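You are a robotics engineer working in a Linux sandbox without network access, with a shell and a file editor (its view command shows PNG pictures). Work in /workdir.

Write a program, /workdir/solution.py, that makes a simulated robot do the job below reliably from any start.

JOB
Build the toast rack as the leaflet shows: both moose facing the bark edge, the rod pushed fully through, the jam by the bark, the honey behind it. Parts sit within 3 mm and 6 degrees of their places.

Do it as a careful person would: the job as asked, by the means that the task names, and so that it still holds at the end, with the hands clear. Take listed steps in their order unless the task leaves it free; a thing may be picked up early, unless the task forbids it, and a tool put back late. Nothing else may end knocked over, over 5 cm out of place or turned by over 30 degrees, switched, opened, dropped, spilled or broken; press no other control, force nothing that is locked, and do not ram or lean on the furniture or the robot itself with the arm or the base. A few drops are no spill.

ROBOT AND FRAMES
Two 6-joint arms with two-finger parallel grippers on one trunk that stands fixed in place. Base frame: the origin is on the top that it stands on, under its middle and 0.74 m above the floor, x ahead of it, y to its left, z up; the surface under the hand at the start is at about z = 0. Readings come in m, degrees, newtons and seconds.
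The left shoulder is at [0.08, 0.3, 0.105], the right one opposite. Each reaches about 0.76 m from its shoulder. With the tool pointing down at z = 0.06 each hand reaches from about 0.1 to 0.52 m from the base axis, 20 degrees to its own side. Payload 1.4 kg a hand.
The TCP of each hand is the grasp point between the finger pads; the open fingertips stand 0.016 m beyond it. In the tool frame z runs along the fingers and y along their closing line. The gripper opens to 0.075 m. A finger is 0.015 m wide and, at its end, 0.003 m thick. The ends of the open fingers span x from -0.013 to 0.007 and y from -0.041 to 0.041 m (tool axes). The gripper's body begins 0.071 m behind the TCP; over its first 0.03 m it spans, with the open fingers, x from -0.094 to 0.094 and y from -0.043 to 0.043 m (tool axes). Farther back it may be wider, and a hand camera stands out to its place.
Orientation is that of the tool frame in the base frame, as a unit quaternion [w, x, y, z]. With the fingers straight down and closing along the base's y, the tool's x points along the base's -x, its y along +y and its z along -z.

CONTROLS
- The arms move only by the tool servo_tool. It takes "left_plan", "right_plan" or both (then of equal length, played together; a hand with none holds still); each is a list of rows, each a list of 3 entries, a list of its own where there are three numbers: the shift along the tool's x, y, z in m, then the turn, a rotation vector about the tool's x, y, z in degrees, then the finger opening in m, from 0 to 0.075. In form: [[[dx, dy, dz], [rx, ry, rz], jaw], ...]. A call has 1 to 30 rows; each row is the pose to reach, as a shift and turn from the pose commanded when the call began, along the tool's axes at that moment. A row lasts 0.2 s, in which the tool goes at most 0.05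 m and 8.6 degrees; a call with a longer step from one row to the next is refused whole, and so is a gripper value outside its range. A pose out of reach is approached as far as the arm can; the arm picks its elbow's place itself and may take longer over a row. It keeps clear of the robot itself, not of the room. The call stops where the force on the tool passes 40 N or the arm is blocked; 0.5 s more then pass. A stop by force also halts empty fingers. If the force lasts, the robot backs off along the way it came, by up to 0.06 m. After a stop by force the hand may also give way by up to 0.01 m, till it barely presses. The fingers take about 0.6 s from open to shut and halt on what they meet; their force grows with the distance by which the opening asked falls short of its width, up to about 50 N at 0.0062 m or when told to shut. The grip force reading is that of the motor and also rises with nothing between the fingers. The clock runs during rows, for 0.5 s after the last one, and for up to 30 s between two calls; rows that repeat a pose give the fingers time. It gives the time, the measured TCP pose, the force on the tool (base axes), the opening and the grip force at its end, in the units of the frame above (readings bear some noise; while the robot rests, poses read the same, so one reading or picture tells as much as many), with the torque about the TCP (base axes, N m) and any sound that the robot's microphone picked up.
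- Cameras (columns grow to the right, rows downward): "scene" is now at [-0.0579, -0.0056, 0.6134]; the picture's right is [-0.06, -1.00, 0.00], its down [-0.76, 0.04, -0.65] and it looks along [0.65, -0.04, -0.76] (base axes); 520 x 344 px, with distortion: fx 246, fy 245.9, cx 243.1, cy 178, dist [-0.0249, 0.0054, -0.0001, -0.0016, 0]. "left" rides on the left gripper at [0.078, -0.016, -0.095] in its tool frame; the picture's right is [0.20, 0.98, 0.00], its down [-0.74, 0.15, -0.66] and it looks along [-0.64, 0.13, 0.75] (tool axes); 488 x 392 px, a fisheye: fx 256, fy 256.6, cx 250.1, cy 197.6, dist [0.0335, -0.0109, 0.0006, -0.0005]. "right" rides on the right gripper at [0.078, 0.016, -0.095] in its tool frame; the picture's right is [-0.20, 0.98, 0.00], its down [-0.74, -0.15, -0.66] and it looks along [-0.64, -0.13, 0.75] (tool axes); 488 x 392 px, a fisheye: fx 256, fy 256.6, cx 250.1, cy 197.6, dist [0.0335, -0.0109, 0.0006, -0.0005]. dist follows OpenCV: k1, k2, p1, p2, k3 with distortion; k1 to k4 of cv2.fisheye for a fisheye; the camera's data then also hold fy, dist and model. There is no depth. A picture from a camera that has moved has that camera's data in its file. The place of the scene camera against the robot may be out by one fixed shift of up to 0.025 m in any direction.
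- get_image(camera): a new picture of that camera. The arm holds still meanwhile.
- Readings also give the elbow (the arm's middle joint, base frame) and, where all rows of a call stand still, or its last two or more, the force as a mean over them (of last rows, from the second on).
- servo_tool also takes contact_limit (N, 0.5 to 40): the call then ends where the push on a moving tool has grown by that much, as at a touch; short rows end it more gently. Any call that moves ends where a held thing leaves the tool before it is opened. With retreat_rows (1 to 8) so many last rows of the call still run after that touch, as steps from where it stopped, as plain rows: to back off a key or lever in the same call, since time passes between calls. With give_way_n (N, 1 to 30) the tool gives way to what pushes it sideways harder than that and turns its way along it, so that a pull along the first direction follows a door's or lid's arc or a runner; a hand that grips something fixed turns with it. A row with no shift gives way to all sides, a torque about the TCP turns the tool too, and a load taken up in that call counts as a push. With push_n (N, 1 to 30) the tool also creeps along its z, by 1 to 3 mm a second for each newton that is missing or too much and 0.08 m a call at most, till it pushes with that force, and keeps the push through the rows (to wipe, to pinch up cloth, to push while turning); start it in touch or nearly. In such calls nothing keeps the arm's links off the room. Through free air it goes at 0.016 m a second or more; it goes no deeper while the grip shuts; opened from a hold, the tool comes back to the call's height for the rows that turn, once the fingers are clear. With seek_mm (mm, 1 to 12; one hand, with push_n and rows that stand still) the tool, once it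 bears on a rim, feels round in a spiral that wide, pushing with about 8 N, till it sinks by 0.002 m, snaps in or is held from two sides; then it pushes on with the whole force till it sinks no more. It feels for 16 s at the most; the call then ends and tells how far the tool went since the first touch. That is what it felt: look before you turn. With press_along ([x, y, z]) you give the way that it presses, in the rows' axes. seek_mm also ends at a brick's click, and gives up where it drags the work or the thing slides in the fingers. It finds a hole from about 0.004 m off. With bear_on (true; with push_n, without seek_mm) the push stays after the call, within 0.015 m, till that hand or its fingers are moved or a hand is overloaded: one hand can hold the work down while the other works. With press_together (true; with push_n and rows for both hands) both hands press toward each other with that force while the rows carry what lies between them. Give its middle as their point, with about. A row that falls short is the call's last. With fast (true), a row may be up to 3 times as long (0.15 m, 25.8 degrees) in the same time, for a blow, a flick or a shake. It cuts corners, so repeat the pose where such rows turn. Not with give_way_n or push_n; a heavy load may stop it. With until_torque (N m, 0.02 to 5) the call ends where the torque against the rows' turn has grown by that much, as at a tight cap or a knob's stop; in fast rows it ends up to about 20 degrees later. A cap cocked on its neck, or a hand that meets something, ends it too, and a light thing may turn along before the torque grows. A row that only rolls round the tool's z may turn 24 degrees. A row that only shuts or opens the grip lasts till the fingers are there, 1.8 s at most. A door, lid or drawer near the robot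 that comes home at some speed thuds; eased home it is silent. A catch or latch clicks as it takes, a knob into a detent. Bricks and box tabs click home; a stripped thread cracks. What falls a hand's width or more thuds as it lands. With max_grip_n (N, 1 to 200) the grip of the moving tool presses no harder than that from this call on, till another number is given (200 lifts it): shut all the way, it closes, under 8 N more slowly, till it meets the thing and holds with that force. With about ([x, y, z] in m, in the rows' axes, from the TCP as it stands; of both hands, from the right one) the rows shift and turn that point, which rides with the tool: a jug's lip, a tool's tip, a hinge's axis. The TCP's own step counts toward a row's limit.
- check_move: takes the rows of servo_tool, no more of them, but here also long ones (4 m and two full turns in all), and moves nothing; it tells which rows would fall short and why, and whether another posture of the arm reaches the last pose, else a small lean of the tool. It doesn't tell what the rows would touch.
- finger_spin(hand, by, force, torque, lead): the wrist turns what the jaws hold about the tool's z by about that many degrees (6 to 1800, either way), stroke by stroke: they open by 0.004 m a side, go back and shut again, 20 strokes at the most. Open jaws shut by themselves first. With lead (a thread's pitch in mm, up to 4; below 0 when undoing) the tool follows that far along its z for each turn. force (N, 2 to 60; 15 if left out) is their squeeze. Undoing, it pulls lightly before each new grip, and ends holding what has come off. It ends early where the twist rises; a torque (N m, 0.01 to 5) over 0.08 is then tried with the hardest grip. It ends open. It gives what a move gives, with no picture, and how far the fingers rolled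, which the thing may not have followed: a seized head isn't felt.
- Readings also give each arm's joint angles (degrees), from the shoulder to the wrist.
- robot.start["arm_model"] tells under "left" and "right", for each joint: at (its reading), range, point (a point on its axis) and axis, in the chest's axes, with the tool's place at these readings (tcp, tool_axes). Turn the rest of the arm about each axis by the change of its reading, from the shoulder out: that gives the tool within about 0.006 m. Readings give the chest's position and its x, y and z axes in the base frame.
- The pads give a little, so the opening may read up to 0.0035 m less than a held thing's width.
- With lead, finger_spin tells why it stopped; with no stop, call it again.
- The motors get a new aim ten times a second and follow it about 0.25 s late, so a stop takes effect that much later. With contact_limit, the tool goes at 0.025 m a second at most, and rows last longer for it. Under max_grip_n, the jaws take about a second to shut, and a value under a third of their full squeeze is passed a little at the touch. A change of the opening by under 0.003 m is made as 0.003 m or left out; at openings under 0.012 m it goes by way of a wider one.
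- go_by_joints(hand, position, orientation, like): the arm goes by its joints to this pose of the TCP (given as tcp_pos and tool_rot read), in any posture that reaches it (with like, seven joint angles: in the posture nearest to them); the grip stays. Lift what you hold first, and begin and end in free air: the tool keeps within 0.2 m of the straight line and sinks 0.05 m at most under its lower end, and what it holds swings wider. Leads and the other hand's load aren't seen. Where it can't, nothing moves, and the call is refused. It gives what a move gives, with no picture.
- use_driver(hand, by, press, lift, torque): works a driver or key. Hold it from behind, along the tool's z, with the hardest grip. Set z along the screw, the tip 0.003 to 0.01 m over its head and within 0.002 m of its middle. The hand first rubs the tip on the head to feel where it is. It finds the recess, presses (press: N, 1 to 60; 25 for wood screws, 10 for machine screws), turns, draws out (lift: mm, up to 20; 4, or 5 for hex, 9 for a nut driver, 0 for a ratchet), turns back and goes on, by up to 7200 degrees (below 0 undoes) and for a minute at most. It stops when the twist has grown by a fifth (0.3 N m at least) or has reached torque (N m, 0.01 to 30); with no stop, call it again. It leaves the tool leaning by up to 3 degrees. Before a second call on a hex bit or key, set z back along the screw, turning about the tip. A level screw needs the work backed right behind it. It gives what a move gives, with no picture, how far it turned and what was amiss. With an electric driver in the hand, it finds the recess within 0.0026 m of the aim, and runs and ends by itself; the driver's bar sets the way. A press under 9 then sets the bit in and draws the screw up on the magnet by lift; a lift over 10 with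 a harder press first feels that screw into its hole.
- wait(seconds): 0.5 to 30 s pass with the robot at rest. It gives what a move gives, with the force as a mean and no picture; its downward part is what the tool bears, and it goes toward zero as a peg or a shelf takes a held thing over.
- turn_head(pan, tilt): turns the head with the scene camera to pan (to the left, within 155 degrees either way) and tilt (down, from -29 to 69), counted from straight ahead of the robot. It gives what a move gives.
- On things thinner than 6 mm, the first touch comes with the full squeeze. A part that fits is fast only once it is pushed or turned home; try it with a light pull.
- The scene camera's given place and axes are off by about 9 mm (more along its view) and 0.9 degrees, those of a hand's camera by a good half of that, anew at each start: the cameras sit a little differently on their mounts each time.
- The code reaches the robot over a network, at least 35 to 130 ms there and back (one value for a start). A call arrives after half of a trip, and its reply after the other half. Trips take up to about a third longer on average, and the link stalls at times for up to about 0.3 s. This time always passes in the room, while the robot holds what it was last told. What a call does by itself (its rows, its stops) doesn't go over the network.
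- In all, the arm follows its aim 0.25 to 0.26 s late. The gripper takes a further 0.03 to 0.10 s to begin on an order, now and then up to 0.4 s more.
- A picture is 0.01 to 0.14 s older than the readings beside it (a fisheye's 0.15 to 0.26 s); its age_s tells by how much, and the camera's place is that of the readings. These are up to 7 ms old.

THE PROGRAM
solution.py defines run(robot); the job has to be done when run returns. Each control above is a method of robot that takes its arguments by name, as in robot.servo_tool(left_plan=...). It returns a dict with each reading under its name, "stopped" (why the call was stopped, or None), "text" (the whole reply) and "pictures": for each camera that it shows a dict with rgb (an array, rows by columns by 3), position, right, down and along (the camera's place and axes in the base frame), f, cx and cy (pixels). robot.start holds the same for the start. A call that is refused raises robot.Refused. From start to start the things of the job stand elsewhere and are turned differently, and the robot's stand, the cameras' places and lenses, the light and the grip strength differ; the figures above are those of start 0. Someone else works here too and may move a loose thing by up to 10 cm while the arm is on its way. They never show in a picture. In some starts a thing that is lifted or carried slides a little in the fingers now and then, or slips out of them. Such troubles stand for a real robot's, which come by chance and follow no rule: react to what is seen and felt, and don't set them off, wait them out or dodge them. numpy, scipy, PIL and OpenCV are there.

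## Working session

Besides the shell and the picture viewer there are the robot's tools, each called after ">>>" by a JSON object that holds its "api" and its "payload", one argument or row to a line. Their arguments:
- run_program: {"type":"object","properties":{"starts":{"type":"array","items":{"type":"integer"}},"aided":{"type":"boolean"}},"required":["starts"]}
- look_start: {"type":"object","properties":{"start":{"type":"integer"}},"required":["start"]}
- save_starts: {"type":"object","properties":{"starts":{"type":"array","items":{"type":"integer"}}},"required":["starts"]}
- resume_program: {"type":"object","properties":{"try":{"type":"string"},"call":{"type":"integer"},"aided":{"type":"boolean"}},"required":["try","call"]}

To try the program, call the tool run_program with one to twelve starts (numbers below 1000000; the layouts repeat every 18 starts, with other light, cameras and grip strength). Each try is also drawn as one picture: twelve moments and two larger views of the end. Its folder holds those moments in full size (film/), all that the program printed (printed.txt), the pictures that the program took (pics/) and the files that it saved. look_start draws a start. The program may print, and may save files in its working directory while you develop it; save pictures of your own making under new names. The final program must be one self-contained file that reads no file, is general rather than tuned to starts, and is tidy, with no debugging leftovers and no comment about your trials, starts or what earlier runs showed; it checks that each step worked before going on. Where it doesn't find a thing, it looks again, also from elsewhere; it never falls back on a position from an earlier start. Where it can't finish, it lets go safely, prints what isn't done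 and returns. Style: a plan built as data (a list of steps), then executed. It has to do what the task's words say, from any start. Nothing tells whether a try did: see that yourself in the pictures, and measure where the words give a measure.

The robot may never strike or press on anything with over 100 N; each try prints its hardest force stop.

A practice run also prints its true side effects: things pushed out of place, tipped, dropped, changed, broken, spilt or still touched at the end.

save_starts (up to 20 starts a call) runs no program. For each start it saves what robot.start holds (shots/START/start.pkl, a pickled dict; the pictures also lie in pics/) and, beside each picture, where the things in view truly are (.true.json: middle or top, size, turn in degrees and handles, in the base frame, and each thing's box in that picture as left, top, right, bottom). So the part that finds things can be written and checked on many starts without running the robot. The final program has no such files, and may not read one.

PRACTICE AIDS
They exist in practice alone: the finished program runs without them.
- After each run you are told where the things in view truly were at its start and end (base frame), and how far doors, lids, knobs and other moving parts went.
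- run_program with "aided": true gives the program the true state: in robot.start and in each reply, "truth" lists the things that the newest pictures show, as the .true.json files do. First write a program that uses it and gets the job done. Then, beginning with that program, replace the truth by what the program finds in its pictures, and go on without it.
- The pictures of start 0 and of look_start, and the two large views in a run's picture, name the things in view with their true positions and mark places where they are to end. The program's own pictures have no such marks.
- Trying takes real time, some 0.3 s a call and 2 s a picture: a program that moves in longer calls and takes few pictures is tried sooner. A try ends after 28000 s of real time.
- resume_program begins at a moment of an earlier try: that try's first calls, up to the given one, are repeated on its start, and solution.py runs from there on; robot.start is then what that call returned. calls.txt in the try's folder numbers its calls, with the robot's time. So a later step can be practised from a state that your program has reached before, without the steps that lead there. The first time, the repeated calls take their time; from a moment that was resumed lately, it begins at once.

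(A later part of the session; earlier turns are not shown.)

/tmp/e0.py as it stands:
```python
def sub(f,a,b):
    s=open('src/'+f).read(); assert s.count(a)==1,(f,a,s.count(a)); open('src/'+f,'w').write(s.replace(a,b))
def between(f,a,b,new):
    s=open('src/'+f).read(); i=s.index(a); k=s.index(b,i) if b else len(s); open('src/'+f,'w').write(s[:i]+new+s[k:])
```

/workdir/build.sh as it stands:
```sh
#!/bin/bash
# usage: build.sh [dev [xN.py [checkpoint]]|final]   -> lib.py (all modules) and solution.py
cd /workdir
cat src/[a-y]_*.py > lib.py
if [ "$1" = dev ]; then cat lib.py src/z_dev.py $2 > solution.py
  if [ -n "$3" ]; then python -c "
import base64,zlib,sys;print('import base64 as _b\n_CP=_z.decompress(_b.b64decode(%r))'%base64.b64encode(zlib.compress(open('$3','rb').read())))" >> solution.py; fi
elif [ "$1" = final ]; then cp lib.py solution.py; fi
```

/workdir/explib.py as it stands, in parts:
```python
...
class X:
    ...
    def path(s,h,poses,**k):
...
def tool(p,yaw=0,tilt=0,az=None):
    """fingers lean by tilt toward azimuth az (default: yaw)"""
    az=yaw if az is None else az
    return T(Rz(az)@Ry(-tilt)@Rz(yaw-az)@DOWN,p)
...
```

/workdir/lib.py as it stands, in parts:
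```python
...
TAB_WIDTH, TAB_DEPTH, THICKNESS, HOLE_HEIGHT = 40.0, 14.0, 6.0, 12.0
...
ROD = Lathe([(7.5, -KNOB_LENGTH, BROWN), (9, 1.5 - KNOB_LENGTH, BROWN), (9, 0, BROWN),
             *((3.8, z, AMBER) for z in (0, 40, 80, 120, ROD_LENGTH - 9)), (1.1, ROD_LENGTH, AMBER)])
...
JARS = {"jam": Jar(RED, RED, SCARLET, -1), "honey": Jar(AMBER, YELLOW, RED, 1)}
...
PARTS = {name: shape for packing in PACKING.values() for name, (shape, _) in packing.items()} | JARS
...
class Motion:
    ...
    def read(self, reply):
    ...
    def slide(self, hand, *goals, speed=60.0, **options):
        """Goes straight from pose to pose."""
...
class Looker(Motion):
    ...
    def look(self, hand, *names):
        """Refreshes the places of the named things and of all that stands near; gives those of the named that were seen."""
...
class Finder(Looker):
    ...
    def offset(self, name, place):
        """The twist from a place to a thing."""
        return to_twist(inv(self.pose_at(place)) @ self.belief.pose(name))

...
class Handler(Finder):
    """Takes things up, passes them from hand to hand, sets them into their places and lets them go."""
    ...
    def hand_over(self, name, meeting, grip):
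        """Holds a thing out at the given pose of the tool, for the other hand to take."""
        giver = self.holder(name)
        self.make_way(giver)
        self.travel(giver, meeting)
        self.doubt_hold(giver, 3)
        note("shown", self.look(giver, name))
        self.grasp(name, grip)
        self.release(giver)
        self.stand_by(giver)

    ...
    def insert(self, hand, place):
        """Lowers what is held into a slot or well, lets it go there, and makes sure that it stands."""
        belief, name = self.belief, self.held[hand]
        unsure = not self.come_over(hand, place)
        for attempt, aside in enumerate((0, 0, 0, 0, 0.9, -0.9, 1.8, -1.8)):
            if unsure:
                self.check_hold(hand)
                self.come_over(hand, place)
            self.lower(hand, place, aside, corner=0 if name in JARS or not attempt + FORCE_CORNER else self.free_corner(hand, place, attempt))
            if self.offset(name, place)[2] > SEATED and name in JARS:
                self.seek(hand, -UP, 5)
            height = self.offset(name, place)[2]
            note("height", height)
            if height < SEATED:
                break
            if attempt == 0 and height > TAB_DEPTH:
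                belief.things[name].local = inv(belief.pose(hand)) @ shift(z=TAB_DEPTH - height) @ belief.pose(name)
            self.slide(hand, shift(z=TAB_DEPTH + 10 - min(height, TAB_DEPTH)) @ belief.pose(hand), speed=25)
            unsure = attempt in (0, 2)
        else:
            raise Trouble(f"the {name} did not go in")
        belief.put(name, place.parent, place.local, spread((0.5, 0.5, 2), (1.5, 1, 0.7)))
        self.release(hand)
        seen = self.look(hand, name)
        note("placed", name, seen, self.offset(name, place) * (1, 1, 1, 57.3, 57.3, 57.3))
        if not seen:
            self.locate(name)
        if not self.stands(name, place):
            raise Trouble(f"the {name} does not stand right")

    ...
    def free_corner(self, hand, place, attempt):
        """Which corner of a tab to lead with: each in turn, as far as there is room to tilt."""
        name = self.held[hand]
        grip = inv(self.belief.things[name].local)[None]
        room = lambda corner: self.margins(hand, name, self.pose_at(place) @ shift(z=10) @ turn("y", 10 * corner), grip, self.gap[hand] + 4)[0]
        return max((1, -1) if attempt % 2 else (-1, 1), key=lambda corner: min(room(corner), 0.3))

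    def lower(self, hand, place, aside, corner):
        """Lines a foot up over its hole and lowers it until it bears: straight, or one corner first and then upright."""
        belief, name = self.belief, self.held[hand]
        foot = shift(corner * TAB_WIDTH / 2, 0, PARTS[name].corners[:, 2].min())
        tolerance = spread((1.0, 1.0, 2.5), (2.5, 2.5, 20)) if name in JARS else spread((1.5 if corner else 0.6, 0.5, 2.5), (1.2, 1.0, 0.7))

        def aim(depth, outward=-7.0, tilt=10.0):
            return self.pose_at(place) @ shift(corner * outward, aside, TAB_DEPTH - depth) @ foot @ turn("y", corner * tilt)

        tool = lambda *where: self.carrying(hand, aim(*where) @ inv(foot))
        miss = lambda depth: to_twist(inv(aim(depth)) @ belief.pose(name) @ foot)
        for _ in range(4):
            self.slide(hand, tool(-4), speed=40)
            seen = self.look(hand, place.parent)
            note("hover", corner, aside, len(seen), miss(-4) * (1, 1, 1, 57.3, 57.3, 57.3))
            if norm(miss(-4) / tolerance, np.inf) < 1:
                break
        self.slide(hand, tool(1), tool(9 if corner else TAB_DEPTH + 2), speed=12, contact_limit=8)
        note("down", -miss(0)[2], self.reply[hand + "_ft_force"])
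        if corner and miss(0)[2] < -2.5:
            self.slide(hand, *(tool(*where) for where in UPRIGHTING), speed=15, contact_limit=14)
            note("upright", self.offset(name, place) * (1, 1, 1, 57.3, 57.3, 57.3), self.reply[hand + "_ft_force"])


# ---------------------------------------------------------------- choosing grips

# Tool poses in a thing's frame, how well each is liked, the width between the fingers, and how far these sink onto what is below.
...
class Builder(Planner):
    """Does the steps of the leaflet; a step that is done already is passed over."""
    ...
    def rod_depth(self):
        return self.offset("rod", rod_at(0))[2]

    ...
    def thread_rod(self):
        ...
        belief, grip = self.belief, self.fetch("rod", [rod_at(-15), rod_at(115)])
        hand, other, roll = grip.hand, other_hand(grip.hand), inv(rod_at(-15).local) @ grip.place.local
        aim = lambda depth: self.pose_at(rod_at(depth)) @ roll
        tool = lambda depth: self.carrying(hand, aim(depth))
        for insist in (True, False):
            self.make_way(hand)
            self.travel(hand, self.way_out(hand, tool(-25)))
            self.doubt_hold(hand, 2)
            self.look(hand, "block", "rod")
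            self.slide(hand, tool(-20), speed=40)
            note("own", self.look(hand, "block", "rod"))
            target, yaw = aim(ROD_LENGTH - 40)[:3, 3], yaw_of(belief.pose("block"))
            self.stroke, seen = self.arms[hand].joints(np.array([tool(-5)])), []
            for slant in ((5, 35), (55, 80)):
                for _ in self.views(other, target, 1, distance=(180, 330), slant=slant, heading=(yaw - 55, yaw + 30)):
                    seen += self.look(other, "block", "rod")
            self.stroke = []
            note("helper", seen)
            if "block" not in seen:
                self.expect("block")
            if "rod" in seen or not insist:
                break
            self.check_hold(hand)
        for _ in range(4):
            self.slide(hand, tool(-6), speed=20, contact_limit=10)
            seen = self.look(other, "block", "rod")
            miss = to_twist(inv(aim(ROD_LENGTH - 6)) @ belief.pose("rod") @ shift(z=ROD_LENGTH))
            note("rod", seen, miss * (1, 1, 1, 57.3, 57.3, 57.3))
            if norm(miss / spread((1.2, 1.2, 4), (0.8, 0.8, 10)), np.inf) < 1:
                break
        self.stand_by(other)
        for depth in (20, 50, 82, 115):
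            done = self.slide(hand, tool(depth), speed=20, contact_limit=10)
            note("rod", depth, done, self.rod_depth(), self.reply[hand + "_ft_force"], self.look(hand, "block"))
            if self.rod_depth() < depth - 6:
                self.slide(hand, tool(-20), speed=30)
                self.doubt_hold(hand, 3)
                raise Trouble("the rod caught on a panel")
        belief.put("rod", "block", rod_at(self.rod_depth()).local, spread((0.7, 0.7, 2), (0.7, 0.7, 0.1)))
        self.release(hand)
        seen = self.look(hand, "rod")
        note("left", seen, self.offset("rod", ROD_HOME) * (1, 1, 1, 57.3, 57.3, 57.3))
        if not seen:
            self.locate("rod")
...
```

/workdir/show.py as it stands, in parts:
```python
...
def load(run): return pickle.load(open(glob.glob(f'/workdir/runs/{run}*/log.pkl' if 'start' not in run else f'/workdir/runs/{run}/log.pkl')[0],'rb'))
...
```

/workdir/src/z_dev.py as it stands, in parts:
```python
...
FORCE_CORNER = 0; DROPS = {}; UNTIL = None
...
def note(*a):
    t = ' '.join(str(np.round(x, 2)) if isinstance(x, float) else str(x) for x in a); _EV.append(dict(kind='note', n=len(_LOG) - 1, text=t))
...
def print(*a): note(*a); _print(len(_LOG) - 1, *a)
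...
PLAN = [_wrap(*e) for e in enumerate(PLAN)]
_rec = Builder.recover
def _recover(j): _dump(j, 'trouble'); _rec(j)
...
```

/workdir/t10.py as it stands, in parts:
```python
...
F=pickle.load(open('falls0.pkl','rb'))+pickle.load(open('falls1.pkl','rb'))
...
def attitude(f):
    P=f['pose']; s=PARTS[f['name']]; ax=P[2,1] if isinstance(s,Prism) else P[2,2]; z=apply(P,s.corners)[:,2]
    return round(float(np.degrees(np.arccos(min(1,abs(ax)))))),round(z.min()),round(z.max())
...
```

```bash
cd /workdir; cat > /tmp/ed.py <<'EOF'
from e0 import *
sub('h_hold.py','''        note("shown", self.look(giver, name))
''','''        self.look(giver, name)
''')
sub('h_hold.py','not attempt + FORCE_CORNER else','not attempt else')
sub('h_hold.py','''            seen = self.look(hand, place.parent)
            note("hover", corner, aside, len(seen), miss''','''            self.look(hand, place.parent)
            note("hover", corner, aside, miss''')
sub('h_hold.py','''            note("upright", self.offset(name, place) * (1, 1, 1, 57.3, 57.3, 57.3), self.reply[hand + "_ft_force"])
''','''            note("upright", self.offset(name, place) * (1, 1, 1, 57.3, 57.3, 57.3), self.reply[hand + "_ft_force"])
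        if 2.5 < self.offset(name, place)[2] < TAB_DEPTH - 3:
            self.slide(hand, tool(TAB_DEPTH + 2, 0, 0), speed=12, contact_limit=8)
            note("onward", self.offset(name, place) * (1, 1, 1, 57.3, 57.3, 57.3), self.reply[hand + "_ft_force"])
''')
sub('j_build.py','''            note("own", self.look(hand, "block", "rod"))
''','''            self.look(hand, "block", "rod")
''')
sub('j_build.py','''            seen = self.look(other, "block", "rod")
            miss =''','''            self.look(other, "block", "rod")
            miss =''')
sub('j_build.py','note("rod", seen, miss','note("rod", miss')
sub('j_build.py','''            done = self.slide(hand, tool(depth), speed=20, contact_limit=10)
            note("rod", depth, done, self.rod_depth(), self.reply[hand + "_ft_force"], self.look(hand, "block"))
''','''            self.slide(hand, tool(depth), speed=20, contact_limit=10)
            self.look(hand, "block")
            note("rod", depth, self.rod_depth(), self.reply[hand + "_ft_force"])
''')
sub('z_dev.py','_rec = Builder.recover','''_lw = Handler.lower; _lowered = []
def _lower(j, hand, place, aside, corner):
    name = j.held[hand]
    if FORCE_CORNER and name not in JARS and not corner: corner = j.free_corner(hand, place, 0)
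    _lw(j, hand, place, aside, corner)
Handler.lower = _lower
_rec = Builder.recover''')
EOF
PYTHONPATH=/tmp python /tmp/ed.py; sed -i "s|elif \[ \"\$1\" = final \]; then cp lib.py solution.py; fi|elif [ \"\$1\" = final ]; then grep -v '^ *note(' lib.py > solution.py; fi|" build.sh; ./build.sh final; grep -n "note" solution.py; grep -n "^ *note(" lib.py | grep -E "self\.(look|snap|slide|travel)"; python -m pyflakes solution.py 2>&1 | head; python -c "import ast;ast.parse(open('solution.py').read())"; wc solution.py
```

```text
635:    def note_joints(self, hand, joints):
703:            self.note_joints(hand, joints)
988:            self.belief.note_joints(hand, self.joints[hand])
python3.13: No module named pyflakes
  2017  12551 106905 solution.py
```

```bash
cd /workdir; cat settle.py | head -80; cat > /tmp/d2.py <<'EOF'
import sys; sys.path.insert(0,'/workdir')
from t10 import *
R=pickle.load(open('r10.pkl','rb'))
C=collections.Counter()
for i,r in R.items():
    f=F[i]; a=attitude(f); s=PARTS[f['name']]
    kind='rod' if s is ROD else 'jar' if f['name'] in JARS else 'panel'
    r='nogrip' if r=='twin' or 'no grip' in r else 'noway' if 'clear way' in r else r if r=='ok' else 'other'
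    C[kind,min(a[0]//20*20,80),'low' if a[1]<5 else 'board' if a[1]<15 else 'high',r]+=1
keys=sorted({k[:3] for k in C})
for k in keys: print(k,{r:C[k+(r,)] for r in ('ok','nogrip','noway','other') if C[k+(r,)]})
EOF
python /tmp/d2.py
```

```text
"""drop things along their real carry paths in a crude rigid-body world -> falls.pkl"""
from t8 import *
from scipy.ndimage import map_coordinates
def world(b,name,lo,hi,h=2.5):
    g=np.stack(np.meshgrid(*[np.arange(a,c,h) for a,c in zip(lo,hi)],indexing='ij'),-1).astype('f4'); d=g[...,2].copy()
    for _,s,B in b.solids(but=[name]):
        c=apply(inv(B),s.corners); a=np.maximum(((c.min(0)-12-lo)/h).astype(int),0); z=np.maximum(((c.max(0)+12-lo)/h).astype(int)+1,0); w=tuple(slice(i,k) for i,k in zip(a,z))
        if d[w].size: d[w]=np.minimum(d[w],s.distance(apply(B,g[w])))
    return np.stack([d,*np.gradient(d,h)],-1),np.array(lo),h
def settle(shape,poses,vel,W,rng):
    G,lo,h=W; pts=shape.cloud; vol=rng.uniform(shape.corners.min(0),shape.corners.max(0),(20000,3)); vol=vol[shape.distance(vol)<0]; c=vol.mean(0); vol-=c; pts=pts-c
    I=np.eye(3)*(vol**2).sum(1).mean()-vol.T@vol/len(vol); Ii=inv(I); R=poses[:,:3,:3].copy(); x=apply(poses,[c])[:,0]; v=vel.copy(); w=rng.normal(0,.7,x.shape); dt=7e-4
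    for step in range(2200):
        r=pts@np.swapaxes(R,1,2); q=np.clip((x[:,None]+r-lo)/h,0,np.array(G.shape[:3])-1.01); i=np.round(q).astype(int); g=G[i[...,0],i[...,1],i[...,2]]
        n=unit(g[...,1:]); pen=np.maximum(-(g[...,0]+((q-i)*h*g[...,1:]).sum(-1)),0); on=pen>0; cnt=np.maximum(on.sum(1),2)[:,None]
        u=v[:,None]+np.cross(w[:,None],r); un=(u*n).sum(-1); fn=np.maximum(pen*9e4-un*220,0)*on/cnt; ut=u-un[...,None]*n; s=norm(ut,axis=-1)
        f=fn[...,None]*n-unit(ut)*np.minimum(.55*fn,s*330/cnt)[...,None]
        v+=dt*(f.sum(1)-(0,0,9810)); Iw=R@I@np.swapaxes(R,1,2); w+=dt*np.linalg.solve(Iw,(np.cross(r,f).sum(1)-np.cross(w,(Iw@w[...,None])[...,0]))[...,None])[...,0]; w*=1-dt*(1 if step<1200 else 8)
        x+=dt*v; R=Rotation.from_rotvec(w*dt).as_matrix()@R
    return frame(R,x)@shift(*-c),norm(v,axis=1)
if __name__=='__main__':
    out=[]; rng=np.random.default_rng(int(sys.argv[1]))
    for n in map(int,sys.argv[2:]):
        j=make(n); b=j.belief; carries=[]
        def follow(hand,joints,**o):
            name=j.held[hand]
            if name and sys._getframe(1).f_code.co_name=='travel': carries.append((name,j.arms[hand].pose(joints)@b.things[name].local,{k:(t.parent,t.local) for k,t in b.things.items() if t.shape},number))
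            return Motion.follow(j,hand,joints,**o)
        j.follow=follow
        for number,step in enumerate(PLAN[:13]):
            if step.arguments and step.arguments[0] in JARS and step.arguments[0] not in j.belief.things: continue
            step.action(j,*step.arguments)
        for name,path,things,number in carries:
            bb=b.copy()
            for k,(p,l) in things.items(): bb.things[k].parent,bb.things[k].local=p,l
            k=rng.integers(1,len(path),4); P=path[k]; v=(path[k,:3,3]-path[k-1,:3,3])*5
            W=world(bb,name,np.r_[P[:,:2,3].min(0)-230,-12],np.r_[P[:,:2,3].max(0)+230,200]); Q,s=settle(PARTS[name],P,v,W,rng)
            out+=[dict(n=n,name=name,pose=q,things=things,step=number) for q,si in zip(Q,s) if si<25]
        print(n,len(out),flush=True)
    pickle.dump(out,open(f'falls{sys.argv[1]}.pkl','wb'))
('jar', 0, 'board') {'ok': 19}
('jar', 0, 'high') {'ok': 23}
('jar', 0, 'low') {'ok': 21}
('jar', 20, 'low') {'ok': 3}
('jar', 40, 'board') {'ok': 1}
('jar', 60, 'board') {'ok': 2, 'nogrip': 1}
('jar', 60, 'low') {'ok': 3}
('jar', 80, 'board') {'ok': 13, 'nogrip': 2}
('jar', 80, 'low') {'ok': 14, 'nogrip': 16, 'other': 4}
('panel', 0, 'board') {'ok': 31, 'nogrip': 2, 'noway': 3}
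('panel', 0, 'high') {'ok': 81, 'nogrip': 2, 'noway': 8}
('panel', 0, 'low') {'ok': 103, 'nogrip': 11, 'noway': 6}
('panel', 20, 'board') {'ok': 11, 'nogrip': 4, 'noway': 1}
('panel', 20, 'high') {'ok': 3, 'noway': 1}
('panel', 20, 'low') {'ok': 47, 'nogrip': 47, 'noway': 7}
('panel', 40, 'board') {'ok': 2, 'noway': 3}
('panel', 40, 'high') {'ok': 6}
('panel', 40, 'low') {'ok': 21, 'nogrip': 4}
('panel', 60, 'board') {'ok': 6, 'noway': 3}
('panel', 60, 'high') {'ok': 19}
('panel', 60, 'low') {'ok': 4, 'nogrip': 1}
('panel', 80, 'high') {'ok': 32}
('panel', 80, 'low') {'ok': 2}
('rod', 80, 'board') {'ok': 42, 'nogrip': 20, 'noway': 1}
('rod', 80, 'high') {'ok': 1}
```

```bash
cd /workdir; ./build.sh dev x0.py; cp lib.py /tmp/lib_021.py; (python t10.py r10b.pkl "[i for i,r in pickle.load(open('r10.pkl','rb')).items() if r!='ok']" > t10b.out 2>&1 &) ; sleep 2; echo started
```

```text
started
```

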